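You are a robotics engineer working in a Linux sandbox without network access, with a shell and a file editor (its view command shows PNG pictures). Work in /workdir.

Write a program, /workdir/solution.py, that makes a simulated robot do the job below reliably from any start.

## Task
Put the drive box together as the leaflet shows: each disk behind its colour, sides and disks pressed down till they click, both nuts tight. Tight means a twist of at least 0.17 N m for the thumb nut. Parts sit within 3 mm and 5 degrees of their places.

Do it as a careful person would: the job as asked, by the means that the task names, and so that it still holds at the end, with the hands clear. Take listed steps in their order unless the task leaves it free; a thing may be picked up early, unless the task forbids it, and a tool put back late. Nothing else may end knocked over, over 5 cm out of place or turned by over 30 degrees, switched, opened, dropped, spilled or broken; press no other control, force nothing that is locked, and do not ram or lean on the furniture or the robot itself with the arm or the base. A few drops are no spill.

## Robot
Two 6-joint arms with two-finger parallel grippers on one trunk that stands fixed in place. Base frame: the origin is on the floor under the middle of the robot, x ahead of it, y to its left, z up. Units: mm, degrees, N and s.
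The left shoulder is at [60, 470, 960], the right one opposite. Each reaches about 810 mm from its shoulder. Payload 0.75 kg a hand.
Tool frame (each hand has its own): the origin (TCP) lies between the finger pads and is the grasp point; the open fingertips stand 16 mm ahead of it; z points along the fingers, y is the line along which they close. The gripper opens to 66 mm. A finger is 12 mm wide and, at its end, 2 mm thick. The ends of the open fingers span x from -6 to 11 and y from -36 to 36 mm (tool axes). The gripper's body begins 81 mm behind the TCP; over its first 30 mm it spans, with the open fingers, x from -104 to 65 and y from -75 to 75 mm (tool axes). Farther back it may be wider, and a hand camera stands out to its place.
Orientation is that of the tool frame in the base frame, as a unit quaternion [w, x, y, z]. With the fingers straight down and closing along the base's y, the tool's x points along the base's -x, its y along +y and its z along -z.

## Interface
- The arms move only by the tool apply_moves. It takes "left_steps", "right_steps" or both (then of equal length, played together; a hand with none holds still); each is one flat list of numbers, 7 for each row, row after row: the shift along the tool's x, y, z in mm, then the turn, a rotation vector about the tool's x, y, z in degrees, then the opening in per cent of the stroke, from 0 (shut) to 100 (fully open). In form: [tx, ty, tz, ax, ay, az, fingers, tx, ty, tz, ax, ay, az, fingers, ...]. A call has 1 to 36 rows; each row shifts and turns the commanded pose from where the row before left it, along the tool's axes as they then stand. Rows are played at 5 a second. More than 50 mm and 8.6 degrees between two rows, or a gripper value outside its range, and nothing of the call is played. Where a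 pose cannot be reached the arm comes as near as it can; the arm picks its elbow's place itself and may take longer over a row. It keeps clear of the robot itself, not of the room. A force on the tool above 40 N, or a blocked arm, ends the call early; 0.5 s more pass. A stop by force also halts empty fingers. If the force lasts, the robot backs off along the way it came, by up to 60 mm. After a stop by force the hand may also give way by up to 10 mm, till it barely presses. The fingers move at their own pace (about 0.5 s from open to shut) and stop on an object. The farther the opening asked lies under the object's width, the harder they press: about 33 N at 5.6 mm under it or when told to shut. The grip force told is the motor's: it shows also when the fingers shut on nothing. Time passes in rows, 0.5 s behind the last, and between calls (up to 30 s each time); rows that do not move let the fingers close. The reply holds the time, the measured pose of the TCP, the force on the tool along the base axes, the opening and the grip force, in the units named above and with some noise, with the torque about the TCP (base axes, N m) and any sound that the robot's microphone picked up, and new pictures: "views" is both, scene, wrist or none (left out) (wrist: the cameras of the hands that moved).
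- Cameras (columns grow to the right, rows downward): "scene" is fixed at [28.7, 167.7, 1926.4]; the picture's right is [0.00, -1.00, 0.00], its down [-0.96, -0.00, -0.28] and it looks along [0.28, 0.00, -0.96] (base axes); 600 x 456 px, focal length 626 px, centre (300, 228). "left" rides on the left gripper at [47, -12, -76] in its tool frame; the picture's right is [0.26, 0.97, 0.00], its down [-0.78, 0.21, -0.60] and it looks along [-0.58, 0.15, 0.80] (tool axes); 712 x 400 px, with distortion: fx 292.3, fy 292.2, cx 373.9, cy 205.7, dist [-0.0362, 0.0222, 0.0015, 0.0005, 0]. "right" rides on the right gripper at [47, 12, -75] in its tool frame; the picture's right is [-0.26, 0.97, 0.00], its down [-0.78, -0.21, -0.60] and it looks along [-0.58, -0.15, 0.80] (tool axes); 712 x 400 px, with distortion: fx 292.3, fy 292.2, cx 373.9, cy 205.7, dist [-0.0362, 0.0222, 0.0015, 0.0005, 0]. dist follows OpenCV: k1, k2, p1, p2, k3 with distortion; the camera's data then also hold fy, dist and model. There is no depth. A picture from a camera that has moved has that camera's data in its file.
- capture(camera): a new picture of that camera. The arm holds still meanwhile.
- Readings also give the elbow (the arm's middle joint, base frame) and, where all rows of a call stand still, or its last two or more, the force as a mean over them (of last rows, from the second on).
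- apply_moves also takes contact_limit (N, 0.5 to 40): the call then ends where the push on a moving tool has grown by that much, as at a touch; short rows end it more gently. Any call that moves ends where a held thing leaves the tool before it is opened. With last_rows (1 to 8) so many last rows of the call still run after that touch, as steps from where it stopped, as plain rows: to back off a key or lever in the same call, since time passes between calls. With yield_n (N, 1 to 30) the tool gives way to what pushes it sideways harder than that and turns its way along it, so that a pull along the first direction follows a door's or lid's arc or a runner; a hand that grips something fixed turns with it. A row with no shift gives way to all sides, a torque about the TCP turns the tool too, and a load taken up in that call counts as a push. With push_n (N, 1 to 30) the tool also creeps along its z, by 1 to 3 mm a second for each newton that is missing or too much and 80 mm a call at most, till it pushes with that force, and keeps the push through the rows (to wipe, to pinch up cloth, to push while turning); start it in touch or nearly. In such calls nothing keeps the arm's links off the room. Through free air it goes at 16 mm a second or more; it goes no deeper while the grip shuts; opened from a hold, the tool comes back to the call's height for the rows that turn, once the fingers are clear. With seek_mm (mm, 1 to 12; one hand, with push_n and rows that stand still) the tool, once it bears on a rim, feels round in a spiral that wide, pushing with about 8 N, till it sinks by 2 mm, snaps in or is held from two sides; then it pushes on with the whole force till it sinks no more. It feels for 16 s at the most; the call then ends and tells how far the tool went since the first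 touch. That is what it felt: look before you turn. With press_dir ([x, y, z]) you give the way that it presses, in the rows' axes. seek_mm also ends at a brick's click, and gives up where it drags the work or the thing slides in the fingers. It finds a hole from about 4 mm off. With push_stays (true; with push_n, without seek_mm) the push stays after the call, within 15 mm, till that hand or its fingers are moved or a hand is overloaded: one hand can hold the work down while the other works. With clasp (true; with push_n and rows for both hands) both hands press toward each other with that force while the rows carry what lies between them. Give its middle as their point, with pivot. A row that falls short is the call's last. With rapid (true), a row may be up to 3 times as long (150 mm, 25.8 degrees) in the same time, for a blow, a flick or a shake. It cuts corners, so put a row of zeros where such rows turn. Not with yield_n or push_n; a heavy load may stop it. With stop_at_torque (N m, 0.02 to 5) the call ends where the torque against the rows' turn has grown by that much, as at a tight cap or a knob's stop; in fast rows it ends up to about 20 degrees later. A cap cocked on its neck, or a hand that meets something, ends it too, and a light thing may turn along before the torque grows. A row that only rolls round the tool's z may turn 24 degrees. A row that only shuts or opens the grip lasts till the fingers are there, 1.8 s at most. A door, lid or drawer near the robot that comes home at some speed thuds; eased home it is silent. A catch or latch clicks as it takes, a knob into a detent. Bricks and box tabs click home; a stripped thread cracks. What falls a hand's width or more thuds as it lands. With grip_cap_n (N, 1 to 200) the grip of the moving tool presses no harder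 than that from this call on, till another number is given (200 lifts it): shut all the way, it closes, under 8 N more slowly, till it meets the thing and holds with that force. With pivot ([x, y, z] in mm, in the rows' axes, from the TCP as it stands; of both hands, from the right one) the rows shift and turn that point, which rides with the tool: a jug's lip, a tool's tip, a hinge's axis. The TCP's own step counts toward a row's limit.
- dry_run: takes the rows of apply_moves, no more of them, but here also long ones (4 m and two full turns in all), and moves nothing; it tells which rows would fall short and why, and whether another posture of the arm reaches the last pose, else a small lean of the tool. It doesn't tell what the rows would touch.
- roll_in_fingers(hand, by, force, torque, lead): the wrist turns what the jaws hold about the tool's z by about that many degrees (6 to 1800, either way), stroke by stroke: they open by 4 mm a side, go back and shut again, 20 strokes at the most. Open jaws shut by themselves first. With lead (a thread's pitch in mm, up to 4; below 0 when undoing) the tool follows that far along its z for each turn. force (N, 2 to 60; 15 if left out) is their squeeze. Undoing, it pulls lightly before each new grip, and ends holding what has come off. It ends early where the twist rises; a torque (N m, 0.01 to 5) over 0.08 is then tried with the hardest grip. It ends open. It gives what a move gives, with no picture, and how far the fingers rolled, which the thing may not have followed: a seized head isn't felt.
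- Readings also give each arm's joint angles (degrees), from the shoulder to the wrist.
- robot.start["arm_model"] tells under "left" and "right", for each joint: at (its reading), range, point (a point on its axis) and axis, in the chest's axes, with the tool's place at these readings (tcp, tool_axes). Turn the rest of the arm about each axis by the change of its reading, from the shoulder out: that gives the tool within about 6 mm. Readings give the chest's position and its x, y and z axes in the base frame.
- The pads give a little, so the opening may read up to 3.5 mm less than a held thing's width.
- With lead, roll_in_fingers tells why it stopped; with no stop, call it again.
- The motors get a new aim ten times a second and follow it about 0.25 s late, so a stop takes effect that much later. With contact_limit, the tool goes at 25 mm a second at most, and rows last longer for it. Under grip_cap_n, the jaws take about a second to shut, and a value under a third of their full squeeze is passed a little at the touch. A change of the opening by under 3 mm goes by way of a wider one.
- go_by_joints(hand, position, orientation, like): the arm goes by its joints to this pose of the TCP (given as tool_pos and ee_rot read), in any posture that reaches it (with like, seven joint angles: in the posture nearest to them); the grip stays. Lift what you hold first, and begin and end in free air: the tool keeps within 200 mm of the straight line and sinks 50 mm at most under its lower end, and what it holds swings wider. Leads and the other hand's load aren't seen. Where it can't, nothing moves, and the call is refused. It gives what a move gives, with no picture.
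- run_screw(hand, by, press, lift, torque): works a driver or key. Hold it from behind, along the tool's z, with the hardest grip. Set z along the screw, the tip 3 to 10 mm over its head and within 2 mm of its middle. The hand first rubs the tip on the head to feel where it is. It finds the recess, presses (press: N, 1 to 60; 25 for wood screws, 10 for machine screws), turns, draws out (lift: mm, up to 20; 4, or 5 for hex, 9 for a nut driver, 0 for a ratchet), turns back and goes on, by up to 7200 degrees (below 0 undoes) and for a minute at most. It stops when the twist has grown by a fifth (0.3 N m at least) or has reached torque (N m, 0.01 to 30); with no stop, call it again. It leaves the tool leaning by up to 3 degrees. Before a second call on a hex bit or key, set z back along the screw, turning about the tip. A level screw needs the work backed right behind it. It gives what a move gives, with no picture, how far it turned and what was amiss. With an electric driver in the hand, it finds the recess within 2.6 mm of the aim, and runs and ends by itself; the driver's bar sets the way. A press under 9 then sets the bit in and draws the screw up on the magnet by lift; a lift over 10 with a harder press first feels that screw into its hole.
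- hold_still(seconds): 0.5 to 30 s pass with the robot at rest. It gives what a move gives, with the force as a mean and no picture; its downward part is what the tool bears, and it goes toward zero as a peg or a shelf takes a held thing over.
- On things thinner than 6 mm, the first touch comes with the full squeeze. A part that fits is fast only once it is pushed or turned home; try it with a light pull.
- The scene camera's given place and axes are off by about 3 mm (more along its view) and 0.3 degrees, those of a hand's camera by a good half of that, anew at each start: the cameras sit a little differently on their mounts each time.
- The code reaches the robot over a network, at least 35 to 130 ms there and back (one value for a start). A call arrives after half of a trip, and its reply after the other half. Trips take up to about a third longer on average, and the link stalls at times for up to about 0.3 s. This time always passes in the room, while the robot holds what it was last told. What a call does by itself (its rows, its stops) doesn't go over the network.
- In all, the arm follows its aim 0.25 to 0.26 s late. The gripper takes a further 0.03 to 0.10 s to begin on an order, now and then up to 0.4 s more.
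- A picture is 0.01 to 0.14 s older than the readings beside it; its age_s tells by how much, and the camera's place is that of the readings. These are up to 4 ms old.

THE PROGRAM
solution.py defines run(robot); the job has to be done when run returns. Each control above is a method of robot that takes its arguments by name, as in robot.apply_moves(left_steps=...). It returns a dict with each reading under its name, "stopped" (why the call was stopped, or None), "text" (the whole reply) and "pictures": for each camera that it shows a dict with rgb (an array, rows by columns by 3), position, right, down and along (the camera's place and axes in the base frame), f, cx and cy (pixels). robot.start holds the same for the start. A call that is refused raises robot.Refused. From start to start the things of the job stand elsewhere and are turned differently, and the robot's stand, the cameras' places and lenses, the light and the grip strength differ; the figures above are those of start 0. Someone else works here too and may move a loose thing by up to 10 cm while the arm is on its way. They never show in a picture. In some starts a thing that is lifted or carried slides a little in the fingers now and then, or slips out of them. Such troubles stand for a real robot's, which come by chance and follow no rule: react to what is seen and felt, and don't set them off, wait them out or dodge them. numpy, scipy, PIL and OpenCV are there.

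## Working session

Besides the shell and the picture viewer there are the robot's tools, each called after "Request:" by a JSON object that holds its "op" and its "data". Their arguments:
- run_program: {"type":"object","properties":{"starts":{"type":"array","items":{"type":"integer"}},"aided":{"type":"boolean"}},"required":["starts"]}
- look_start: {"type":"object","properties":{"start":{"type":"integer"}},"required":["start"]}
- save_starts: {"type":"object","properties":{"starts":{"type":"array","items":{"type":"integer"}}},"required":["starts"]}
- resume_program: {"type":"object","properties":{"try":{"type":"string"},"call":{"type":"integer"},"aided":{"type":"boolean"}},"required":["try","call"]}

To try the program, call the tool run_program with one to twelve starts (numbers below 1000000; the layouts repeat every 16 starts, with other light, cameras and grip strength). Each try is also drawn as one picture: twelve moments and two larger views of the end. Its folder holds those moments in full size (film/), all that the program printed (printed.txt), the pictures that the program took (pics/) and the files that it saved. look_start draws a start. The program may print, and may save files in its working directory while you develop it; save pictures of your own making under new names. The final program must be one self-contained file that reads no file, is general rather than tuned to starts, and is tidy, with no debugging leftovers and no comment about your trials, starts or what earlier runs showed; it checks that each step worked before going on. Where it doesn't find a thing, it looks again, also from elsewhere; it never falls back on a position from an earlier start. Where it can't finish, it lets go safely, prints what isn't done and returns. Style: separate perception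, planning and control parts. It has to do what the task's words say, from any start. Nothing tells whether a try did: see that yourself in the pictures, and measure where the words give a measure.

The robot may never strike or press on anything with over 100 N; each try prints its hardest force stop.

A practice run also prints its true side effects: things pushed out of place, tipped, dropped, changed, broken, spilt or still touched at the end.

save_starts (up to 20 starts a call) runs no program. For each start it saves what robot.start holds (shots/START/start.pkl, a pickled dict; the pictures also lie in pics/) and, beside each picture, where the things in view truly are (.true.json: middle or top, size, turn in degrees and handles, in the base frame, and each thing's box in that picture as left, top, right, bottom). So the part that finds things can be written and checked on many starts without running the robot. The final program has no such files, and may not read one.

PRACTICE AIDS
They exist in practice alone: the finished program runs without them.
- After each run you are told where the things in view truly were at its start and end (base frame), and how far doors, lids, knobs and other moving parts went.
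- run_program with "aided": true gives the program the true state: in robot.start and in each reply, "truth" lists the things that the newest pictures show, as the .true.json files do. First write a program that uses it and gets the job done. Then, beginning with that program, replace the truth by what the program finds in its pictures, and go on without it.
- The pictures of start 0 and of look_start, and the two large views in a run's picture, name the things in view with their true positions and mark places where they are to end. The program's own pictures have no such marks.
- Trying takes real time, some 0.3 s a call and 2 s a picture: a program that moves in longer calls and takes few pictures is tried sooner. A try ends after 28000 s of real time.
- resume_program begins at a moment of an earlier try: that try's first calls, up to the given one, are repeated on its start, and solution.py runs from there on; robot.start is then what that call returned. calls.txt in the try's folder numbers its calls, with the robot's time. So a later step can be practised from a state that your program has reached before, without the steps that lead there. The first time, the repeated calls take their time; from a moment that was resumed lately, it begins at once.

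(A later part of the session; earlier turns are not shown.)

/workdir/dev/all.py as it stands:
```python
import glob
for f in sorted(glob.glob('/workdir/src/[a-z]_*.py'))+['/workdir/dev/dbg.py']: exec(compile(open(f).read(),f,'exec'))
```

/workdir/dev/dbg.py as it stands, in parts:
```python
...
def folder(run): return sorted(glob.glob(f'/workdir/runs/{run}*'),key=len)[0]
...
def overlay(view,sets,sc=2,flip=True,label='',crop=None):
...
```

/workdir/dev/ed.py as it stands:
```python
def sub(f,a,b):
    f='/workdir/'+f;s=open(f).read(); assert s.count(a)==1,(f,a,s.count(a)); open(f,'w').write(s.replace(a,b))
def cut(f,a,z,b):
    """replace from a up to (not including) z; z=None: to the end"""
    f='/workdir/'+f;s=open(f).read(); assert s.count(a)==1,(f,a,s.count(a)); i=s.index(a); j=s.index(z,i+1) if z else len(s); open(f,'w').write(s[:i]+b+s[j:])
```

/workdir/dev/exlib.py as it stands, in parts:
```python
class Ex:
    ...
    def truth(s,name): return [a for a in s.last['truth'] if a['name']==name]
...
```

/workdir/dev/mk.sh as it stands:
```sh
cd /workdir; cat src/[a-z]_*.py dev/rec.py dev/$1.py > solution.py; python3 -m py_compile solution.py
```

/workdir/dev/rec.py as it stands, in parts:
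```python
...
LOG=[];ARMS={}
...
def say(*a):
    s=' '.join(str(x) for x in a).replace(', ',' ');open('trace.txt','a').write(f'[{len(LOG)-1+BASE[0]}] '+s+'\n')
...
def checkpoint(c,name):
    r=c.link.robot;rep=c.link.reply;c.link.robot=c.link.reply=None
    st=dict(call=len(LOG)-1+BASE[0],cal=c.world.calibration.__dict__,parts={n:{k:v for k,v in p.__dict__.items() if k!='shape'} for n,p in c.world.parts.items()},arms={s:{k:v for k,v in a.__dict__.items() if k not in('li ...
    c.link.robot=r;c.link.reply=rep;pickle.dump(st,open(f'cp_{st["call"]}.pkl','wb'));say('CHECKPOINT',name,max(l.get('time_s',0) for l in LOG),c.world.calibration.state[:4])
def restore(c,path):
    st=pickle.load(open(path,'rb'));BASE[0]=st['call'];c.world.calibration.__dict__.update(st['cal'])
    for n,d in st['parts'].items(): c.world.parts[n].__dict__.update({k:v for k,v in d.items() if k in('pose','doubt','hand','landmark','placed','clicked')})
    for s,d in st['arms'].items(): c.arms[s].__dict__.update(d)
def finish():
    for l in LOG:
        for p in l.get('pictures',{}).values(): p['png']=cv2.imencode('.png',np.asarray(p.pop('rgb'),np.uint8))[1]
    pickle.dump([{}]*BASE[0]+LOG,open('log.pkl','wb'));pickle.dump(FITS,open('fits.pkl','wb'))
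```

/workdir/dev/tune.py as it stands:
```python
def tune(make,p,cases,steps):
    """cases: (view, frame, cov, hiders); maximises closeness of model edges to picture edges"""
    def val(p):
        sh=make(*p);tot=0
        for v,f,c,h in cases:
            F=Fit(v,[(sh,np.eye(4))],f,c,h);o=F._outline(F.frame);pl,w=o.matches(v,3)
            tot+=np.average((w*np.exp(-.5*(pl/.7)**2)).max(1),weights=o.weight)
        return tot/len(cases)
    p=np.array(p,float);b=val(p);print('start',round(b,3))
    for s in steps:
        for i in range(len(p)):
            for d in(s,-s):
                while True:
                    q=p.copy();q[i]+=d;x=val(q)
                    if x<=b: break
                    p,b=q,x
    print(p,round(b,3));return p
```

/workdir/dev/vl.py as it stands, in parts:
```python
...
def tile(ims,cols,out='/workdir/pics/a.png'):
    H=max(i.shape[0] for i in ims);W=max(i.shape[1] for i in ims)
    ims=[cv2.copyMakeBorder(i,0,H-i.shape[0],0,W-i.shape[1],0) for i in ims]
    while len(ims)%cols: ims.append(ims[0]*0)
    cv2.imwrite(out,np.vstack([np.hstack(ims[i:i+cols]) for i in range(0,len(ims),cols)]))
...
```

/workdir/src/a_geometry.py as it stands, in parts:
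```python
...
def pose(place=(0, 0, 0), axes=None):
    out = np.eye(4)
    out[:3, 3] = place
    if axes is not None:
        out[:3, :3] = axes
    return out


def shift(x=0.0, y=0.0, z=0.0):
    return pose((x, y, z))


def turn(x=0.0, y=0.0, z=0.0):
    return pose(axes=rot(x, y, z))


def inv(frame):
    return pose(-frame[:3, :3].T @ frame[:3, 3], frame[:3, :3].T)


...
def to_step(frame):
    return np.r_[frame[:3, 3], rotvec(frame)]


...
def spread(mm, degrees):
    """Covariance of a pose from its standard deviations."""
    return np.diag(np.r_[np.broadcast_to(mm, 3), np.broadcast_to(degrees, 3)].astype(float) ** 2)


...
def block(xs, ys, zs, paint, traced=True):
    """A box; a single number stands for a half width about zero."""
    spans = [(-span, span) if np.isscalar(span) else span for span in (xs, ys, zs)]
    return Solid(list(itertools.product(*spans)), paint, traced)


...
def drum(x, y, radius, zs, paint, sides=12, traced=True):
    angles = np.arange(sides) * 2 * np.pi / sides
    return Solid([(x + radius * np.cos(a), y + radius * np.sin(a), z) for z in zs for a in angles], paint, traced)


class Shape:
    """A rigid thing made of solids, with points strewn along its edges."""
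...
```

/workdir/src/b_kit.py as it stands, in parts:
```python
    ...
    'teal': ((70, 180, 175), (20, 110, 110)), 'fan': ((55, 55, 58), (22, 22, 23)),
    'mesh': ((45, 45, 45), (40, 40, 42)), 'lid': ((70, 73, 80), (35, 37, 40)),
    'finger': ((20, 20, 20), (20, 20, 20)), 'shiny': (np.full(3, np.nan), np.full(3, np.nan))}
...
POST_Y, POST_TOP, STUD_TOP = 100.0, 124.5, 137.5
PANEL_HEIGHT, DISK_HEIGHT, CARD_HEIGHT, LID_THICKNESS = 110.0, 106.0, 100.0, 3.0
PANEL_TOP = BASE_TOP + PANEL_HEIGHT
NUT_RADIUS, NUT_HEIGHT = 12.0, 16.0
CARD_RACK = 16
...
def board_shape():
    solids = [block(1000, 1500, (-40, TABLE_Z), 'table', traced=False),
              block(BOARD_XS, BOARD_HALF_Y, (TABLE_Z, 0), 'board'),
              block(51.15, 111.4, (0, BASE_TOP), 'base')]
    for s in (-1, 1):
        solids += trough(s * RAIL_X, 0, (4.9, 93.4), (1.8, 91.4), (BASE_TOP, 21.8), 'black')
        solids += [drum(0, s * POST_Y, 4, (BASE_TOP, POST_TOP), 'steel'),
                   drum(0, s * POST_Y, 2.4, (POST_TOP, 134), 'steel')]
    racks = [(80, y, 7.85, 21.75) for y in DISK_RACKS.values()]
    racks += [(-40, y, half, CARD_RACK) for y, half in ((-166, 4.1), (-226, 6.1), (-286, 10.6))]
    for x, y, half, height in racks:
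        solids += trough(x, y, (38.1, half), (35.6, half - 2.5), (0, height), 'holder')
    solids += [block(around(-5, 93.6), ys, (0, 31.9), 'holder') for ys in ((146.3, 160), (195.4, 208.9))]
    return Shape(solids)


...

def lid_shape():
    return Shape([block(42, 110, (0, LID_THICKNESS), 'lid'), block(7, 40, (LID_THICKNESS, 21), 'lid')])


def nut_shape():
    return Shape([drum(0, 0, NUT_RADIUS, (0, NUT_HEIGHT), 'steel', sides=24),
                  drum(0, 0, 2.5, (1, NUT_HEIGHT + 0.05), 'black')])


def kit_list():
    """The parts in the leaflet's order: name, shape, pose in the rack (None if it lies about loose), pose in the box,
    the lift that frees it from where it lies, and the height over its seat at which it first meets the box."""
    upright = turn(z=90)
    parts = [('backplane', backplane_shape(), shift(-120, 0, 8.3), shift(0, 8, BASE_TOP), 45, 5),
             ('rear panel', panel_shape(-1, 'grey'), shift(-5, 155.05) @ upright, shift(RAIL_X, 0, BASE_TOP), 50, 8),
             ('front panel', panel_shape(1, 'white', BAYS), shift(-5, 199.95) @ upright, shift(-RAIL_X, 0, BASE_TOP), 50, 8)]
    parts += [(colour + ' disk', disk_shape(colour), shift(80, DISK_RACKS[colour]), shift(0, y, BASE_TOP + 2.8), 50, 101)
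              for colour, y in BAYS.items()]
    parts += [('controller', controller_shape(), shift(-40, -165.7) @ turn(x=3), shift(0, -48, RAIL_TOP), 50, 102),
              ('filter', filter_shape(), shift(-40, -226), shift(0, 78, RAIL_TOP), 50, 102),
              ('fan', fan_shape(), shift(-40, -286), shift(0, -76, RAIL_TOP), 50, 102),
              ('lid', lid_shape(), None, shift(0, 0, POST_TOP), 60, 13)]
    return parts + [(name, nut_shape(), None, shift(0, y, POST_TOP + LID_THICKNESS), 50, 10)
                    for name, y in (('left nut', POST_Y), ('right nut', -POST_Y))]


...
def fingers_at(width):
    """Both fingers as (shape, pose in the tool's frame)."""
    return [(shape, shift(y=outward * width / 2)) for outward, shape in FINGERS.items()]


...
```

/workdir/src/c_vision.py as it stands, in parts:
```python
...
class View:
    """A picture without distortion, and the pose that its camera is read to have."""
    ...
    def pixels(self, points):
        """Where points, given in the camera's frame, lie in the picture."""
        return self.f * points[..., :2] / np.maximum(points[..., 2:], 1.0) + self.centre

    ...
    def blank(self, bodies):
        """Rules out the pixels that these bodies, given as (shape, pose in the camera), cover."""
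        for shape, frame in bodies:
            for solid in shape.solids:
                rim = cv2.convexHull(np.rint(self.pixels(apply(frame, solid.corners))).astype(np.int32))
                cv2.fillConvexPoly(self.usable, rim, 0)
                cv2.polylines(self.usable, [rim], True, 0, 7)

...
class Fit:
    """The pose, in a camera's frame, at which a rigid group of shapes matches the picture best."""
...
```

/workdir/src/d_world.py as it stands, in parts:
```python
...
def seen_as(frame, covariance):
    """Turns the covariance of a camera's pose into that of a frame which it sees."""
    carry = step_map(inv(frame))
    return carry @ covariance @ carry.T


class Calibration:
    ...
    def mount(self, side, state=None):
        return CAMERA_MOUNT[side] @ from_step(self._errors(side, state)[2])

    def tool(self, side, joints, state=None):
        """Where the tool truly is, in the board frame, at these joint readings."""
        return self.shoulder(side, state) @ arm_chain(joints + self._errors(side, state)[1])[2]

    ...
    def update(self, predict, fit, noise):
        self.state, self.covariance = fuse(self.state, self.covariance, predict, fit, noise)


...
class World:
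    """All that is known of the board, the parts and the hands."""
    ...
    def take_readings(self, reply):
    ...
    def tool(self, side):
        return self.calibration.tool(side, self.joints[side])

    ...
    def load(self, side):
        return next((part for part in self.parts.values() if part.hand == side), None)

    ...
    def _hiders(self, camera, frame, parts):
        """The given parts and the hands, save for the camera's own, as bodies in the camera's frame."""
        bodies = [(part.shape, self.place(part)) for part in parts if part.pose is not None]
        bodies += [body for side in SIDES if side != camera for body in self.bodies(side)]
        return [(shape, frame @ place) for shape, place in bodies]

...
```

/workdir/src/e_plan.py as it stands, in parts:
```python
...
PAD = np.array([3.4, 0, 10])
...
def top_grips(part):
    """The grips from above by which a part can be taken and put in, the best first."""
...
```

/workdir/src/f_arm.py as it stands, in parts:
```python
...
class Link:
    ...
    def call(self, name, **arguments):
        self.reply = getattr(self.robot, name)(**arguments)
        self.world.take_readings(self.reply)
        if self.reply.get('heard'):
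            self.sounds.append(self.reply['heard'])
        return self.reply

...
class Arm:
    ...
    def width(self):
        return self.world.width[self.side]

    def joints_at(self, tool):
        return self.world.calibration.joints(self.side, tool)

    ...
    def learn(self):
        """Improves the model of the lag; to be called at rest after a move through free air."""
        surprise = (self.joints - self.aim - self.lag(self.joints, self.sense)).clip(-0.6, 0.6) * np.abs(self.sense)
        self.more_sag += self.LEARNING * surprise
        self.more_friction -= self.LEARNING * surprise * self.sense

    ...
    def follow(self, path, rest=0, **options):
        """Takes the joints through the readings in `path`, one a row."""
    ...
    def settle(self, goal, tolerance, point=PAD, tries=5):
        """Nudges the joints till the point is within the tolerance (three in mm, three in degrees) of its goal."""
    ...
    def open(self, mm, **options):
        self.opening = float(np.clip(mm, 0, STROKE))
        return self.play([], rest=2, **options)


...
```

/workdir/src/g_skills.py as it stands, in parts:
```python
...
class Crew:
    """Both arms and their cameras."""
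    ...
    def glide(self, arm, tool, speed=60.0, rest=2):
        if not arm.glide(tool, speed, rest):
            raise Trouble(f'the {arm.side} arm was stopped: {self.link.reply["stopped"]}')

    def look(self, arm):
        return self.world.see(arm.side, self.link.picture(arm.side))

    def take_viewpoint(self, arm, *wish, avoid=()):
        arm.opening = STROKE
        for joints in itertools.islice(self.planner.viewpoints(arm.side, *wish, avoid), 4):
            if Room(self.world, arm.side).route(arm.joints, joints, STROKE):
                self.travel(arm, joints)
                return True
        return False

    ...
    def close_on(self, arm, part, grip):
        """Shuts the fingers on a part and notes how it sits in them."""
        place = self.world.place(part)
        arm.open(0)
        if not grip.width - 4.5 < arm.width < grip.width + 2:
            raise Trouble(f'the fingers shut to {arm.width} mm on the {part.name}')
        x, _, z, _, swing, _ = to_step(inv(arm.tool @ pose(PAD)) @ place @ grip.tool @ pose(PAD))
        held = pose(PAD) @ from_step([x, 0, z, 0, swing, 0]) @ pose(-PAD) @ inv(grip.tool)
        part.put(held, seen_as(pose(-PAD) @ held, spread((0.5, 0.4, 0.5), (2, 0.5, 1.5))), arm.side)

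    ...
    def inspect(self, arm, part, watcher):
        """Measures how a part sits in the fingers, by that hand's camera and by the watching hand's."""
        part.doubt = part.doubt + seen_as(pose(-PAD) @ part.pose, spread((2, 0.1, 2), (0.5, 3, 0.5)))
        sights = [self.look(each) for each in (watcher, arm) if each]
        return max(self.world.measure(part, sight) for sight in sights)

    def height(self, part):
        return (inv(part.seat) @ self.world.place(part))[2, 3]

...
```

View /workdir/pics/a.png

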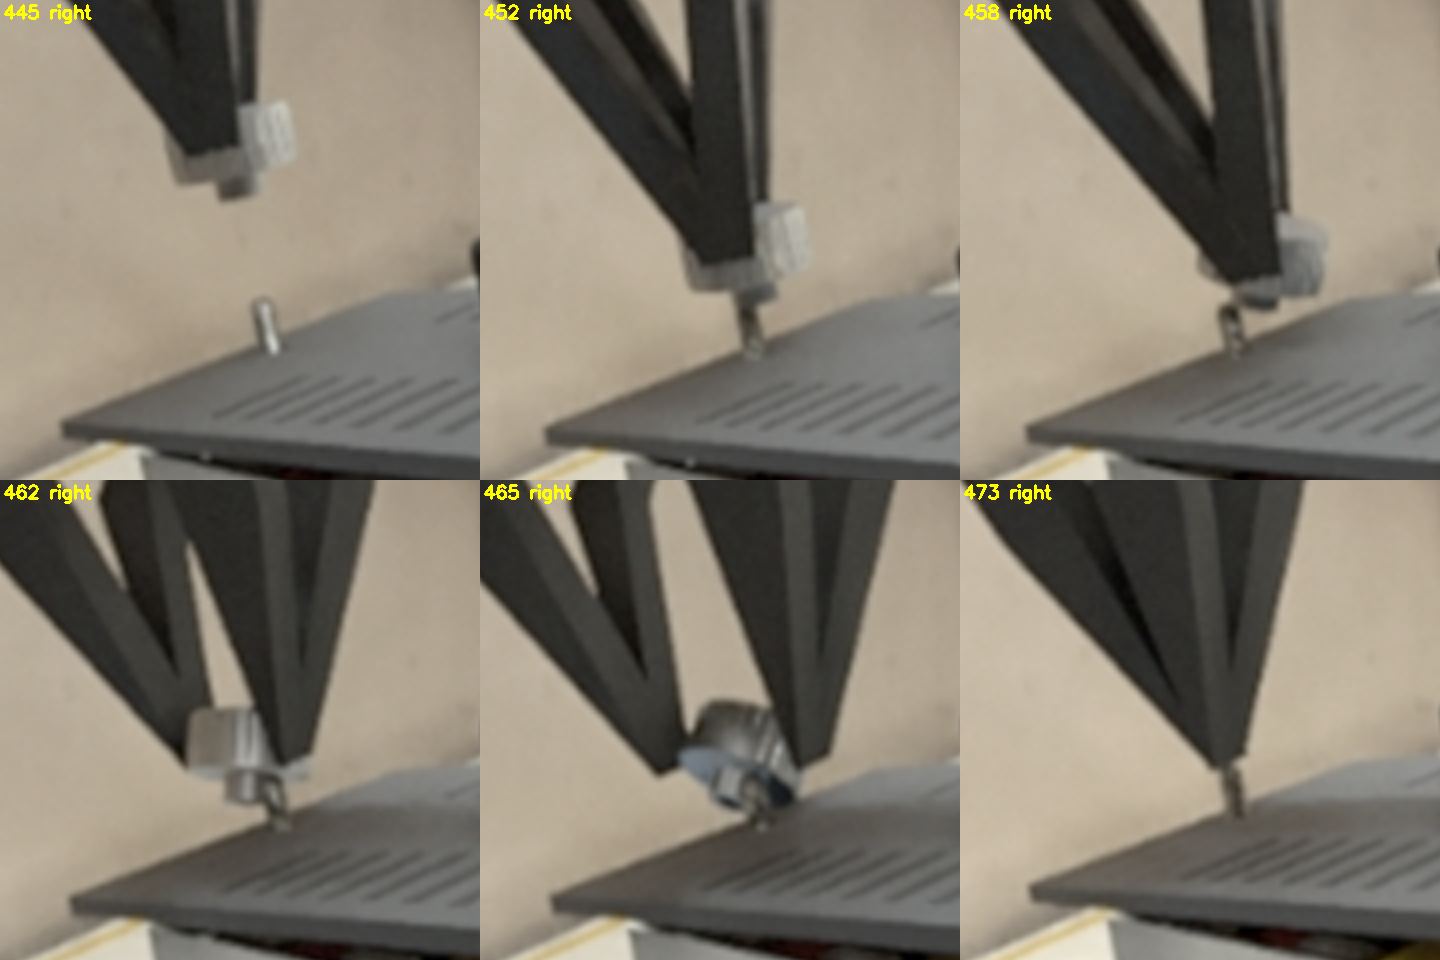

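```bash
cd /workdir && python3 - <<'E'
exec(open('dev/ed.py').read())
cut('src/b_kit.py','def lid_shape','def kit_list','''def lid_shape():
    holes = [drum(0, y, 3, (1, LID_THICKNESS + 0.05), 'shiny') for y in (-POST_Y, POST_Y)]
    return Shape([block(41.8, 110, (0, LID_THICKNESS), 'lid'), block(7.5, 39, (LID_THICKNESS, 20.4), 'handle'), *holes])


def nut_shape():
    return Shape([drum(0, 0, NUT_RADIUS, (NUT_COLLAR, NUT_HEIGHT), 'nut', sides=24),
                  drum(0, 0, 4.3, (0, NUT_COLLAR), 'shiny'), drum(0, 0, 2.7, (6, NUT_HEIGHT + 0.05), 'black', sides=16)])


''')
sub('src/b_kit.py','NUT_RADIUS, NUT_HEIGHT = 12.0, 16.0','NUT_RADIUS, NUT_COLLAR, NUT_HEIGHT = 12.0, 4.5, 16.0')
sub('src/b_kit.py',"'lid': ((70, 73, 80), (35, 37, 40)),","'lid': ((80, 82, 88), (35, 37, 40)),\n    'handle': ((35, 35, 37), (18, 18, 19)), 'nut': (np.full(3, np.nan), np.full(3, np.nan)),")
E
cat > t3.py <<'E'
exec(open('dev/all.py').read());exec(open('dev/tune.py').read())
cases=[];truth=[]
for run,cp,calls in(('012','cp_442',(433,435,442)),('013','cp_458',(445,452,453))):
  L=load(run);F=pickle.load(open(folder(run)+'/fits.pkl','rb'));W=World();W.calibration.__dict__.update(pickle.load(open(folder(run)+f'/{cp}.pkl','rb'))['cal'])
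  for i in calls:
    for l in L[:i]: W.take_readings(l)
    cam=list(L[i]['pictures'])[0];v=View(L[i]['pictures'][cam]);v.blank([(s,inv(W.calibration.mount(cam))@p) for s,p in fingers_at(W.width[cam])]);f=next(f for f in F if f['call']==i)['frame']
    T=shift(-131,-245,0) if 0 else shift(-110.2,-157,0) if i<440 else W.tool('left')@inv(top_grips(W.parts['left nut'])[0].tool)@shift(z=-6.3*(i>442))
    cases.append((v,f@T,spread((1,1,.3),.5),[(W.board,f),*W._hiders(cam,f,[])]));truth.append((i,f,T))
mk=lambda a,b,c,d,e:Shape([drum(0,0,a,(b,e),'shiny',sides=24),drum(0,0,c,(0,b),'shiny'),drum(0,0,d,(6,e+.05),'black',sides=16)])
p=tune(mk,[12,4.5,4.3,2.7,16],cases,(.3,.1));ims=[]
for (v,f,c,h),(i,b,T) in zip(cases,truth):
    X=Fit(v,[(mk(*p),np.eye(4))],f,spread(2,3),h);print(i,round(X.score,2),X.count,to_step(inv(f)@X.frame))
    u=v.size-v.pixels(f[:3,3]+f[:3,2]*8);r=16*v.f/f[2,3];ims.append(cv2.resize(overlay(v,[(X.outline.points,X.found)],5,crop=(u[0]-r,u[1]-r,u[0]+r,u[1]+r)),(230,230)))
tile(ims,6)
E
python3 t3.py; grep -h "measure" runs/011*/trace.txt | awk '{x=$9;gsub(/\[/,"",x); if (x>2.5||x<-2.5||$11>2.5||$11<-2.5) print}' | grep disk | cut -c1-90; python3 - <<'E'
import re,glob
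for f in sorted(glob.glob('/workdir/runs/011*/trace.txt')):
    for l in open(f):
        m=re.search(r'step \[(.*?)\] off \[(.*?)\]',l)
        if m:
            s=list(map(float,m[1].split()));o=list(map(float,m[2].split()))
            if max(map(abs,s[:3]))>2.8 and abs(o[2])>12: print(f[18:24],l[:80].strip())
E
```

```text
start 0.698
[12.   4.9  4.7  2.8 16. ] 0.72
433 0.87 63 [ 0.25 -0.07  0.25 -0.6  -0.3   0.1 ]
435 0.85 62 [ 1.1  -0.97 -1.26 -2.06 -1.72  0.91]
442 0.97 64 [-0.24 -0.15 -0.47 -0.17  0.39  0.56]
445 0.85 28 [-1.38  0.7   0.03  0.06 -0.42  0.2 ]
452 1.0 24 [-1.29  0.29  0.05 -0.56 -0.32  0.13]
453 0.85 67 [-1.1  -0.24 -0.31 -0.93 -0.18  0.52]
[124] measure red disk l 124 0.66 186 step [-0.2 -0.1 -0.0 -0.0 0.1 0.1] off [79.8 -298.1 
[133] measure red disk r 132 0.87 117 step [1.1 1.3 -0.3 0.7 -0.2 0.1] off [0.5 0.6 137.3 
[133] measure red disk l 133 0.87 140 step [-0.4 -0.8 0.0 -0.4 0.1 0.0] off [0.1 -0.2 137.
[136] measure red disk r 135 0.84 123 step [0.3 0.5 -0.1 0.3 -0.1 -0.0] off [0.8 -0.4 113.
[136] measure red disk l 136 0.83 140 step [-0.3 -0.6 0.1 -0.3 0.1 0.0] off [0.6 -1.0 114.
[151] measure red disk l 151 0.66 158 step [0.1 -0.0 0.8 0.1 0.3 -0.2] off [0.1 -0.0 0.8 0
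[152] measure red disk r 152 0.96 49 step [-0.0 0.0 0.3 0.0 -0.4 -0.0] off [0.1 0.0 1.0 0.
[155] measure yellow disk l 155 0.7 204 step [-0.1 -0.0 0.1 0.0 -0.1 -0.0] off [79.9 -188.
[164] measure yellow disk r 163 0.9 122 step [0.5 0.7 -5.0 0.3 -0.1 -0.2] off [0.9 0.5 133
[164] measure yellow disk l 164 0.75 162 step [-0.6 -0.6 -0.0 -0.3 0.0 0.1] off [0.3 -0.2 
[167] measure yellow disk r 166 0.88 131 step [0.5 0.7 -0.0 0.4 -0.1 -0.1] off [1.6 0.8 11
[167] measure yellow disk l 167 0.79 159 step [-0.6 -0.7 -0.0 -0.4 0.2 0.1] off [1.1 0.1 1
[178] measure yellow disk l 178 0.57 190 step [0.1 1.2 1.1 0.8 -0.0 0.1] off [0.1 1.2 1.1 
[179] measure yellow disk r 179 0.97 55 step [-0.0 -0.0 0.1 -0.0 0.0 0.0] off [0.0 1.2 1.1
[181] measure green disk r 181 0.87 141 step [-0.4 -0.1 0.2 -0.1 -0.1 -0.1] off [79.6 -288
[191] measure green disk r 191 0.76 107 step [1.0 0.6 -0.1 0.3 -0.4 0.3] off [-140.2 -246.
[192] measure green disk l 192 0.91 71 step [-0.2 -0.1 -0.6 -0.1 0.1 -0.0] off [-140.4 -24
[201] measure green disk r 200 0.9 115 step [0.5 1.7 0.0 0.8 -0.5 -0.2] off [0.8 3.6 137.9
[201] measure green disk l 201 0.67 134 step [-0.6 -1.0 -0.1 -0.5 0.2 0.1] off [0.2 2.6 13
[204] measure green disk r 203 0.81 124 step [0.1 0.5 -0.0 0.3 -0.1 0.0] off [0.3 1.1 112.
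[204] measure green disk l 204 0.58 134 step [-0.2 -0.5 -0.0 -0.3 0.1 -0.0] off [0.1 0.6 1
[216] measure green disk l 216 0.76 208 step [0.0 -0.0 0.7 0.1 0.2 -0.1] off [0.0 -0.0 0.7
[217] measure green disk r 217 0.96 54 step [0.1 0.0 0.5 0.0 -0.4 -0.0] off [0.2 -0.0 1.2 
[221] measure blue disk l 221 0.8 198 step [-0.1 -0.1 -0.1 -0.0 -0.0 -0.0] off [79.9 -178.
[235] measure blue disk r 234 0.87 112 step [0.6 -0.1 0.5 -0.2 -0.5 0.1] off [-2.6 2.8 133
[235] measure blue disk l 235 0.83 154 step [-0.4 -0.7 -0.1 -0.4 0.2 0.1] off [-3.0 2.0 13
[238] measure blue disk r 237 0.89 121 step [0.3 0.5 -0.0 0.3 0.0 -0.0] off [-1.1 2.2 109.
[238] measure blue disk l 238 0.84 154 step [-0.3 -0.5 -0.0 -0.3 0.0 -0.0] off [-1.4 1.7 1
[257] measure blue disk l 257 0.73 188 step [-0.0 -0.0 0.9 0.1 0.1 0.1] off [-0.0 -0.0 0.9
[258] measure blue disk r 258 0.94 55 step [0.1 0.0 0.1 -0.0 -0.1 -0.0] off [0.0 0.0 0.9 0
[110] measure red disk r 110 0.87 151 step [0.4 -0.3 -0.1 -0.1 -0.1 -0.1] off [80.4 -298.3
[121] measure red disk r 121 0.83 114 step [-0.3 0.5 0.0 0.4 -0.5 -0.2] off [-189.7 -201.7
[122] measure red disk l 122 0.98 58 step [-0.7 -0.4 -0.6 -0.0 -0.1 -0.0] off [-189.7 -202
[133] measure red disk r 132 0.78 129 step [1.0 1.5 0.4 0.8 -0.4 0.1] off [1.2 2.5 137.5 0
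[133] measure red disk l 133 0.8 131 step [-0.8 -1.1 -0.0 -0.6 0.2 0.2] off [0.4 1.3 137.5
[136] measure red disk r 135 0.8 124 step [0.6 0.9 0.1 0.5 -0.2 0.0] off [0.7 1.5 112.6 0.
[136] measure red disk l 136 0.69 130 step [-0.5 -0.9 -0.1 -0.6 0.2 -0.0] off [0.2 0.6 112
[149] measure red disk l 149 0.68 200 step [0.1 0.1 -0.4 0.1 0.5 0.1] off [0.1 0.1 -0.4 0.
[150] measure red disk r 150 0.98 59 step [-0.2 0.0 1.2 0.1 -0.3 -0.0] off [-0.1 0.1 0.8 0
[153] measure yellow disk r 153 0.79 155 step [0.1 -0.1 -0.1 -0.1 -0.1 -0.0] off [80.1 -18
[162] measure yellow disk r 162 0.84 114 step [-0.2 0.8 0.1 0.5 -0.3 0.1] off [-188.6 -177
[163] measure yellow disk l 163 0.57 70 step [0.0 -0.1 -0.5 0.1 0.0 0.1] off [-188.6 -177.
[172] measure yellow disk r 171 0.8 131 step [0.5 1.5 -0.0 0.9 -0.2 0.0] off [-0.0 1.3 136
[172] measure yellow disk l 172 0.78 133 step [-0.3 -0.5 -0.1 -0.3 0.1 -0.1] off [-0.3 0.8
[175] measure yellow disk r 174 0.88 114 step [0.1 0.4 -0.1 0.3 -0.1 0.1] off [0.2 1.0 111
[175] measure yellow disk l 175 0.72 131 step [-0.2 -0.6 -0.1 -0.3 0.1 -0.0] off [-0.0 0.5
[188] measure yellow disk l 188 0.74 200 step [0.1 0.1 0.2 0.1 0.3 0.0] off [0.1 0.1 0.2 0
[189] measure yellow disk r 189 0.95 60 step [-0.1 0.0 0.8 0.0 -0.2 -0.0] off [-0.0 0.1 1.
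[191] measure green disk r 191 0.9 146 step [-0.1 -0.1 -0.0 -0.0 -0.1 -0.1] off [79.9 -288
[200] measure green disk r 200 0.82 114 step [0.6 0.1 -0.1 0.2 -0.6 -0.2] off [-187.1 -150
[201] measure green disk l 201 0.82 76 step [1.3 -0.0 -0.9 -0.1 -0.3 0.1] off [-186.8 -149
[211] measure green disk r 210 0.85 131 step [-0.4 0.5 1.0 0.3 -0.1 0.4] off [-1.1 0.9 137
[211] measure green disk l 211 0.71 130 step [0.3 0.4 -0.1 0.2 -0.1 -0.3] off [-0.8 1.3 13
[214] measure green disk r 213 0.86 114 step [0.1 0.6 0.0 0.3 0.1 0.0] off [-0.7 0.8 112.4
[214] measure green disk l 214 0.5 131 step [0.0 0.0 0.0 0.0 0.0 0.0] off [-0.7 0.8 112.4 
[229] measure green disk l 229 0.62 204 step [0.1 0.1 0.2 0.1 0.3 -0.0] off [0.1 0.1 0.2 0
[230] measure green disk r 230 0.86 59 step [-0.1 -0.0 0.7 0.0 -0.1 0.0] off [-0.0 0.1 0.9
[232] measure blue disk r 232 0.87 157 step [0.1 -0.2 -0.1 -0.1 -0.1 -0.1] off [80.1 -178.
[240] measure blue disk r 240 0.82 114 step [0.1 -0.2 -0.2 -0.0 -0.0 -0.1] off [-187.0 -12
[241] measure blue disk l 241 0.87 108 step [0.4 0.1 -0.5 -0.0 0.1 -0.1] off [-187.1 -124.
[253] measure blue disk r 252 0.82 127 step [0.5 1.7 0.4 0.9 -0.5 0.2] off [3.6 -0.4 136.1
[253] measure blue disk l 253 0.74 155 step [-0.7 -1.0 0.0 -0.5 0.3 0.0] off [2.9 -1.5 136
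[256] measure blue disk r 255 0.85 112 step [0.2 0.3 0.0 0.2 -0.1 0.2] off [0.2 1.1 108.8 
[256] measure blue disk l 256 0.75 159 step [-0.2 -0.5 -0.0 -0.3 0.1 -0.1] off [-0.0 0.7 1
[267] measure blue disk l 267 0.61 213 step [-0.0 0.1 0.9 0.1 0.0 -0.1] off [-0.0 0.1 0.9 
[268] measure blue disk r 268 0.9 60 step [0.1 0.0 -0.2 -0.0 -0.1 -0.0] off [0.1 0.1 0.7 0
[114] measure red disk r 114 0.92 150 step [-0.1 -0.1 0.1 -0.1 -0.1 -0.1] off [79.9 -298.1
[123] measure red disk r 123 0.54 104 step [-5.5 -1.1 -1.3 0.6 2.2 -4.6] off [-248.3 -258.
[124] measure red disk l 124 0.7 105 step [1.3 3.1 0.2 -0.1 0.2 2.9] off [-250.5 -255.8 16
[136] measure red disk r 135 0.84 118 step [4.3 1.2 1.2 0.6 -2.9 0.5] off [7.9 -0.7 137.9 
[136] measure red disk l 136 0.78 164 step [0.1 -0.3 0.0 -0.1 -0.2 0.0] off [8.0 -1.1 138.
[139] measure red disk r 138 0.81 119 step [0.3 0.4 -0.2 0.2 -0.1 -0.1] off [0.6 -2.4 106.
[139] measure red disk l 139 0.76 142 step [-0.2 -0.5 0.0 -0.3 0.0 0.0] off [0.5 -2.9 106.
[155] measure red disk l 155 0.92 183 step [0.1 2.4 1.7 1.5 -0.4 -0.2] off [0.1 2.4 1.7 1.
[156] measure red disk r 156 0.93 54 step [0.1 -0.0 -0.3 -0.0 -0.1 -0.0] off [0.2 2.4 1.4 
[159] measure yellow disk r 159 0.76 155 step [-0.0 0.1 -0.0 0.1 0.0 -0.0] off [80.0 -187.
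[172] measure yellow disk r 172 0.63 108 step [0.7 -0.5 -0.2 -0.3 -0.5 0.0] off [-245.3 -2
[173] measure yellow disk l 173 0.7 71 step [0.1 0.4 -1.5 0.1 0.2 -0.1] off [-246.0 -227.9
[185] measure yellow disk l 185 0.83 134 step [-0.4 0.9 0.1 0.5 0.3 -0.0] off [-194.2 -176
[186] measure yellow disk r 186 0.78 193 step [1.1 -0.4 1.2 0.1 -1.0 -0.0] off [-193.7 -17
[193] measure yellow disk r 193 0.95 106 step [-5.5 -1.8 -2.6 0.2 1.9 -4.7] off [-189.0 -1
[194] measure yellow disk l 194 0.62 106 step [1.3 3.4 1.1 -0.2 0.9 2.7] off [-192.0 -157.
[202] measure yellow disk r 201 0.88 127 step [3.4 0.6 1.7 0.3 -2.2 0.4] off [3.4 -0.4 138
[202] measure yellow disk l 202 0.76 169 step [-0.5 -0.6 0.0 -0.3 0.1 0.1] off [3.0 -1.0 1
[205] measure yellow disk r 204 0.87 113 step [-0.1 0.2 -0.1 0.1 0.0 0.0] off [-1.6 -0.7 1
[205] measure yellow disk l 205 0.77 167 step [0.0 -0.2 0.0 -0.1 0.0 -0.0] off [-1.6 -0.9 
[220] measure yellow disk l 220 0.67 185 step [0.1 0.1 0.9 0.2 -0.1 0.2] off [0.1 0.1 0.9 
[221] measure yellow disk r 221 0.99 60 step [-0.1 0.0 0.2 0.0 0.1 -0.0] off [-0.0 0.2 1.1
[223] measure green disk r 223 0.89 145 step [-0.1 0.0 0.1 -0.0 -0.0 0.0] off [79.9 -288.0
[232] measure green disk r 232 0.65 110 step [1.3 0.2 0.1 0.1 -0.7 0.0] off [-245.9 -195.9
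[233] measure green disk l 233 0.94 71 step [0.2 0.3 -0.4 0.2 0.1 -0.1] off [-246.2 -195.8
[241] measure green disk l 241 0.74 132 step [0.2 0.7 0.3 0.5 -0.4 -0.2] off [-192.4 -152.
[242] measure green disk r 242 0.84 194 step [0.8 -0.1 0.5 -0.0 -0.3 0.2] off [-192.3 -151
[250] measure green disk r 250 0.94 99 step [-0.5 0.1 0.1 -0.1 -0.0 0.4] off [-191.9 -152.
[251] measure green disk l 251 0.83 90 step [-0.3 0.4 -0.8 0.3 0.3 -0.3] off [-192.4 -153.
[259] measure green disk r 258 0.91 129 step [-0.5 1.4 -0.2 0.7 -0.1 0.2] off [2.2 -1.3 13
[259] measure green disk l 259 0.7 160 step [-0.5 -0.7 0.0 -0.3 0.2 0.1] off [1.7 -2.0 137
[262] measure green disk r 261 0.91 111 step [0.3 0.5 0.0 0.3 -0.1 0.0] off [-0.2 0.3 111.
[262] measure green disk l 262 0.74 158 step [-0.2 -0.5 -0.0 -0.3 0.1 -0.1] off [-0.4 -0.1
[277] measure green disk l 277 0.72 191 step [-0.0 -0.0 1.1 0.1 -0.0 0.1] off [-0.0 -0.0 1
[278] measure green disk r 278 0.84 59 step [-0.1 -0.0 0.1 0.0 0.1 -0.0] off [-0.1 -0.0 1.
[280] measure blue disk r 280 0.77 154 step [-0.1 -0.0 0.0 -0.0 -0.1 -0.1] off [79.9 -178.
[288] measure blue disk r 288 0.63 109 step [0.3 -0.7 -0.4 -0.4 -0.2 0.1] off [-246.0 -172
[289] measure blue disk l 289 1.0 71 step [-0.2 0.3 -0.4 0.2 0.2 -0.1] off [-246.4 -172.7 
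[300] measure blue disk l 300 0.76 131 step [0.4 0.1 -0.1 0.0 -0.2 -0.1] off [-190.8 -124.
[301] measure blue disk r 301 0.85 192 step [0.4 -0.2 1.1 0.1 -0.4 -0.0] off [-190.6 -123.
[312] measure blue disk r 312 0.96 97 step [0.1 -0.4 -0.1 -0.4 -0.3 0.1] off [-192.5 -126.
[313] measure blue disk l 313 0.63 98 step [-0.0 0.2 -0.6 0.2 0.3 -0.2] off [-192.8 -126.4
[321] measure blue disk r 320 0.93 128 step [-0.6 1.4 0.7 0.7 0.0 -0.1] off [0.9 -1.8 138.
[321] measure blue disk l 321 0.76 159 step [-0.5 -0.8 -0.1 -0.3 0.2 0.2] off [0.4 -2.6 13
[324] measure blue disk r 323 0.9 120 step [0.3 0.6 0.2 0.4 -0.3 -0.1] off [-0.0 -0.2 110.
[324] measure blue disk l 324 0.77 157 step [-0.4 -0.6 -0.1 -0.4 0.3 0.1] off [-0.4 -0.9 1
[340] measure blue disk l 340 0.52 174 step [0.1 0.1 6.1 0.2 -0.7 0.3] off [0.1 0.1 6.1 0.
[341] measure blue disk r 341 0.85 54 step [1.3 -0.1 -3.1 0.0 -0.2 -0.2] off [1.4 0.1 3.0 
[106] measure red disk r 106 0.88 152 step [0.3 -0.2 -0.1 -0.1 -0.1 -0.1] off [80.3 -298.2
[114] measure red disk r 114 0.75 111 step [0.3 -1.1 0.1 -0.6 -0.7 -0.1] off [-240.9 -254.
[115] measure red disk l 115 0.98 62 step [-1.8 -0.5 -0.8 0.3 0.0 -0.1] off [-241.1 -256.3
[127] measure red disk r 126 0.84 126 step [-0.1 1.1 0.1 0.5 0.1 -0.1] off [0.6 1.2 137.7 
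[127] measure red disk l 127 0.71 137 step [-0.5 -1.0 -0.1 -0.5 0.1 0.2] off [0.0 0.2 137.
[130] measure red disk r 129 0.76 124 step [0.8 0.7 0.2 0.4 -0.4 0.0] off [0.7 1.5 110.2 0
[130] measure red disk l 130 0.72 138 step [-0.4 -0.6 -0.1 -0.4 0.2 -0.1] off [0.4 0.9 110
[142] measure red disk l 142 0.6 203 step [0.1 0.1 -0.5 0.0 0.5 0.1] off [0.1 0.1 -0.5 0.0
[143] measure red disk r 143 0.93 54 step [0.0 -0.0 1.5 0.1 -0.6 -0.0] off [0.1 0.1 0.9 0.
[147] measure yellow disk l 147 0.78 169 step [-0.1 -0.0 0.3 -0.0 -0.2 0.1] off [79.9 -188
[157] measure yellow disk r 156 0.93 123 step [1.6 1.0 -0.1 0.5 -0.5 0.1] off [-1.1 0.9 13
[157] measure yellow disk l 157 0.91 103 step [-0.5 -0.7 -0.1 -0.4 0.1 0.1] off [-1.6 0.2 
[160] measure yellow disk r 159 0.95 119 step [0.3 0.9 -0.3 0.5 0.1 -0.1] off [-1.6 0.5 11
[160] measure yellow disk l 160 0.9 103 step [-0.3 -0.7 0.1 -0.4 0.1 0.0] off [-2.0 -0.2 1
[176] measure yellow disk l 176 0.59 189 step [0.0 0.0 0.9 0.0 0.0 0.2] off [0.0 0.0 0.9 0
[177] measure yellow disk r 177 0.98 53 step [-0.0 0.0 0.1 0.0 0.0 -0.0] off [0.0 0.0 1.0 
[179] measure green disk r 179 0.87 151 step [0.1 0.0 0.0 -0.1 -0.1 -0.2] off [80.1 -288.0
[187] measure green disk r 187 0.8 112 step [0.3 -0.8 -0.3 -0.4 -0.3 0.0] off [-237.5 -199
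[188] measure green disk l 188 0.79 113 step [-0.2 0.2 -0.4 0.1 0.0 0.1] off [-237.8 -199.
[197] measure green disk r 196 0.92 125 step [-0.3 1.0 0.3 0.5 -0.2 -0.1] off [2.4 0.7 136
[197] measure green disk l 197 0.65 151 step [-0.6 -0.8 -0.0 -0.4 0.3 0.0] off [1.8 -0.1 1
[200] measure green disk r 199 0.82 121 step [0.3 0.5 -0.2 0.3 -0.2 -0.0] off [-0.3 -0.0 1
[200] measure green disk l 200 0.63 153 step [-0.4 -0.5 0.0 -0.3 0.3 0.1] off [-0.7 -0.6 1
[216] measure green disk l 216 0.66 209 step [-0.0 0.0 1.0 0.1 0.0 0.1] off [-0.0 0.0 1.0 
[217] measure green disk r 217 0.92 53 step [0.1 0.0 0.0 -0.0 -0.1 0.0] off [0.1 0.0 1.0 0
[219] measure blue disk r 219 0.76 159 step [0.2 -0.3 -0.1 -0.2 -0.0 -0.1] off [80.2 -178.
[227] measure blue disk r 227 0.81 107 step [0.9 -0.8 0.3 -0.5 -0.4 0.1] off [-237.5 -174.
[228] measure blue disk l 228 0.99 77 step [-0.4 0.1 -0.6 0.2 0.2 0.1] off [-237.8 -174.5 
[240] measure blue disk l 240 0.8 140 step [0.1 0.9 -0.1 0.5 0.1 -0.0] off [-182.2 -197.2 
[241] measure blue disk r 241 0.91 194 step [-0.0 -1.6 0.7 0.1 -0.4 -2.4] off [-180.7 -197
[249] measure blue disk r 249 0.96 84 step [0.1 0.5 -0.5 -0.0 0.3 0.9] off [-184.6 -223.3 
[250] measure blue disk l 250 0.83 120 step [-0.2 0.1 -0.1 0.1 0.2 -0.0] off [-184.7 -223.
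[258] measure blue disk r 257 0.86 128 step [0.7 1.2 0.3 0.6 -0.3 -0.2] off [2.9 0.1 136.7
[258] measure blue disk l 258 0.63 156 step [-0.5 -0.8 -0.0 -0.4 0.2 0.0] off [2.4 -0.7 13
[261] measure blue disk r 260 0.86 114 step [0.3 0.4 0.4 0.2 -0.2 0.1] off [0.4 -0.0 111.3
[261] measure blue disk l 261 0.69 155 step [-0.4 -0.5 -0.1 -0.3 0.2 0.0] off [0.0 -0.5 11
[271] measure blue disk l 271 0.57 207 step [-0.0 0.0 1.7 0.1 -0.5 -0.0] off [-0.0 0.0 1.7
[272] measure blue disk r 272 0.87 61 step [0.1 -0.0 -0.3 -0.0 0.0 -0.0] off [0.0 0.0 1.3 
start0 [60] measure rear panel r 59 0.9 483 step [-0.4 2.5 -3.9 1.9 0.1 -0.3] off [-0.8
start0 [164] measure yellow disk r 163 0.9 122 step [0.5 0.7 -5.0 0.3 -0.1 -0.2] off [0
start0 [270] measure controller r 269 0.74 135 step [-4.7 0.5 -2.6 0.2 3.2 0.1] off [-5
start0 [323] measure fan r 323 0.92 113 step [-0.2 0.4 -4.0 -0.2 -1.1 0.3] off [-130.8
start0 [333] measure fan r 332 0.86 107 step [-5.8 -0.8 -4.5 -0.4 3.2 0.3] off [-3.6 -0
start3 [365] measure fan r 365 0.9 113 step [-5.1 1.0 -2.7 0.7 2.9 -0.5] off [-132.3 -5
start3 [366] measure fan l 366 0.73 93 step [1.5 -0.5 2.9 -0.5 -0.3 0.4] off [-131.6 -5
start3 [375] measure fan r 374 0.88 98 step [3.1 -0.5 1.4 -0.5 -2.0 0.3] off [6.6 -5.4
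start3 [399] measure fan l 399 0.77 110 step [0.2 -0.2 13.8 0.6 -0.0 0.4] off [0.2 -0.2
start5 [123] measure red disk r 123 0.54 104 step [-5.5 -1.1 -1.3 0.6 2.2 -4.6] off [-2
start5 [124] measure red disk l 124 0.7 105 step [1.3 3.1 0.2 -0.1 0.2 2.9] off [-250.5
start5 [136] measure red disk r 135 0.84 118 step [4.3 1.2 1.2 0.6 -2.9 0.5] off [7.9 -
start5 [193] measure yellow disk r 193 0.95 106 step [-5.5 -1.8 -2.6 0.2 1.9 -4.7] off
start5 [194] measure yellow disk l 194 0.62 106 step [1.3 3.4 1.1 -0.2 0.9 2.7] off [-1
start5 [202] measure yellow disk r 201 0.88 127 step [3.4 0.6 1.7 0.3 -2.2 0.4] off [3.
start8 [366] measure fan l 366 0.95 88 step [-9.3 0.3 4.5 1.0 3.2 0.5] off [-186.7 -175
start8 [367] measure fan r 367 0.83 182 step [-2.9 1.7 -1.9 0.0 1.6 -1.6] off [-188.8 -
start8 [374] measure fan r 374 0.77 106 step [6.0 0.6 2.2 -0.0 -2.9 -0.1] off [-185.4 -
start8 [387] measure fan r 386 0.89 99 step [5.3 -0.1 -5.7 0.0 -0.8 -0.2] off [5.7 1.3
start8 [402] measure fan l 402 0.76 99 step [0.2 0.2 12.6 0.9 0.4 -0.9] off [0.2 0.2 12
```

View /workdir/pics/a.png

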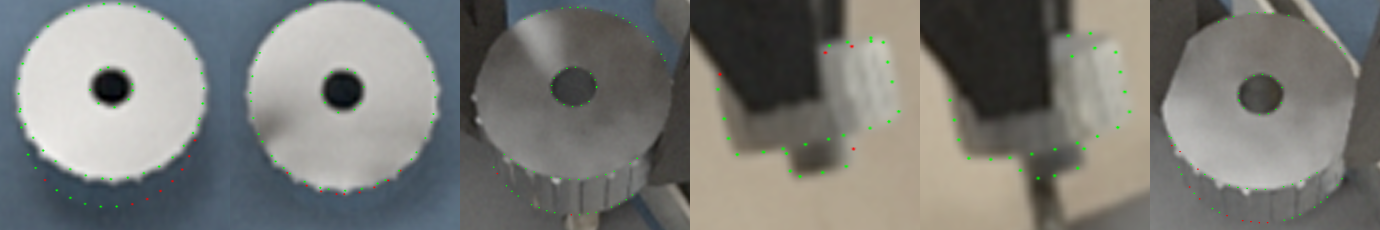

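```bash
cd /workdir && python3 - <<'E'
exec(open('dev/ed.py').read())
sub('src/b_kit.py',"'nut': (np.full(3, np.nan), np.full(3, np.nan))","'nut': ((190, 190, 188), np.full(3, np.nan))")
sub('src/b_kit.py',"12.0, 4.5, 16.0","12.0, 5.0, 16.0");sub('src/b_kit.py',"drum(0, 0, 4.3,","drum(0, 0, 4.7,");sub('src/b_kit.py',"drum(0, 0, 2.7,","drum(0, 0, 2.8,")
sub('src/b_kit.py',"(POST_TOP, 134)","(POST_TOP, 136.5)")
sub('src/g_skills.py',"""        part.doubt = part.doubt + seen_as(pose(-PAD) @ part.pose, spread((2, 0.1, 2), (0.5, 3, 0.5)))
""","""        down = np.r_[-arm.tool[2, :3] * (1, 0, 1), 0, 0, 0]
        slide = spread((1.2, 0.05, 1.2), (0.2, 3, 0.2)) + 4 ** 2 * np.outer(down, down)
        part.doubt = part.doubt + seen_as(pose(-PAD) @ part.pose, slide)
""")
sub('src/g_skills.py',"spread((0.5, 0.4, 0.5), (2, 0.5, 1.5))","spread((0.5, 0.3, 0.5), (1, 0.5, 0.7))")
E
cat > dev/e9.py <<'E'

def run(robot):
    LOG.append(dict(robot.start));c=Crew(robot);W=c.world;P=c.planner
    def tr(): c.look(r);say('NOTE',[(t['centre'],t['yaw'],t['tilt']) for t in LOG[-1]['truth'] if 'nut' in t['name']][:1])
    try:
        restore(c,'/workdir/runs/012_start0/cp_442.pkl');c.link.call('hold_still',seconds=.5);a=c.arms['left'];r=c.arms['right']
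        W.parts['lid'].landmark=False
        nut=W.parts['left nut'];g=top_grips(nut)[0];nut.pose=inv(g.tool);nut.doubt=spread(.3,.5);hi,lo=133,-170
        at=lambda h,y:nut.seat@shift(z=h)@turn(z=y)@inv(nut.pose)
        c.take_viewpoint(r,nut.seat[:3,3]+(0,0,15),200,60,60);c.inspect(a,nut,r)
        c.glide(a,at(14,hi),20);a.learn();c.inspect(a,nut,r);a.settle(at(12,hi),(.35,.35,1.5,.6,.6,2),nut.pose[:3,3],8)
        for h in(9,7,5,3): c.glide(a,at(h,hi),12,rest=3)
        tr();checkpoint(c,'nut on')
        for y0 in (hi,hi-100,hi-200):
            h=c.height(nut)-2.5
            a.follow([a.joints_at(at(h,y)) for y in np.linspace(y0,y0-100,14)[1:]],rest=2,stop_at_torque=.25)
        tr();h=c.height(nut)
        for dh in(0,2,4,6,0): c.glide(a,at(h+dh,hi-300))
        a.open(32);tr()
    except Trouble as e: print(e)
    except Exception: traceback.print_exc()
    finally: finish()
E
sh dev/mk.sh e9
```

```text
(no output)
```

Request:
{"op": "resume_program", "data": {"try": "012_start0", "call": 442, "aided": true}}

```text
start 0: the program ran to its end; ended at 868 s after 26 calls; force stops 0; side effects: none; picture: runs/014_start0/film.png
truly, at the start (base frame, mm): backplane board middle [300.0, 225.0, 764.0], turned -90.0 degrees; fan cassette middle [380.0, -61.0, 802.0], turned -90.0 degrees; dust filter middle [380.0, -1.0, 802.0], turned -90.0 degrees; controller card middle [380.0, 53.0, 802.0], turned -90.0 degrees; drive box lid middle [415.0, 505.0, 762.0], turned 0.0 degrees; front side panel middle [415.0, 427.0, 807.0], turned 0.0 degrees; rear side panel middle [415.0, 378.0, 807.0], turned 0.0 degrees; red disk drive middle [500.0, -19.0, 805.0], turned -90.0 degrees; yellow disk drive middle [500.0, 65.0, 805.0], turned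 -90.0 degrees; green disk drive middle [500.0, -61.0, 805.0], turned -90.0 degrees; blue disk drive middle [500.0, 23.0, 805.0], turned -90.0 degrees; thumb nut middle [310.0, 68.0, 760.0], turned -86.0 degrees; thumb nut middle [290.0, -20.0, 760.0], turned -90.0 degrees; drive box base middle [420.0, 225.0, 821.0], turned -90.0 degrees; blue job board middle [405.0, 225.0, 762.0], turned -90.0 degrees
truly, at the end (base frame, mm): fan cassette middle [421.0, 149.0, 824.0], turned -89.0 degrees; dust filter middle [419.0, 303.0, 824.0], turned -89.0 degrees; controller card middle [421.0, 173.0, 824.0], turned -89.0 degrees; drive box lid middle [421.0, 225.0, 894.0], turned -88.0 degrees; front side panel middle [384.0, 225.0, 821.0], turned -89.0 degrees; rear side panel middle [454.0, 226.0, 821.0], turned -89.0 degrees; red disk drive middle [419.0, 279.0, 822.0], turned -89.0 degrees; yellow disk drive middle [419.0, 253.0, 822.0], turned -89.0 degrees; green disk drive middle [419.0, 227.0, 822.0], turned -89.0 degrees; blue disk drive middle [420.0, 201.0, 822.0], turned -89.0 degrees; thumb nut middle [418.0, 325.0, 891.0], turned 171.0 degrees; drive box base middle [419.0, 225.0, 821.0], turned -89.0 degrees; blue job board middle [405.0, 225.0, 762.0], turned -90.0 degrees; drive box leaflet middle [706.0, 116.0, 873.0], turned -85.0 degrees
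```

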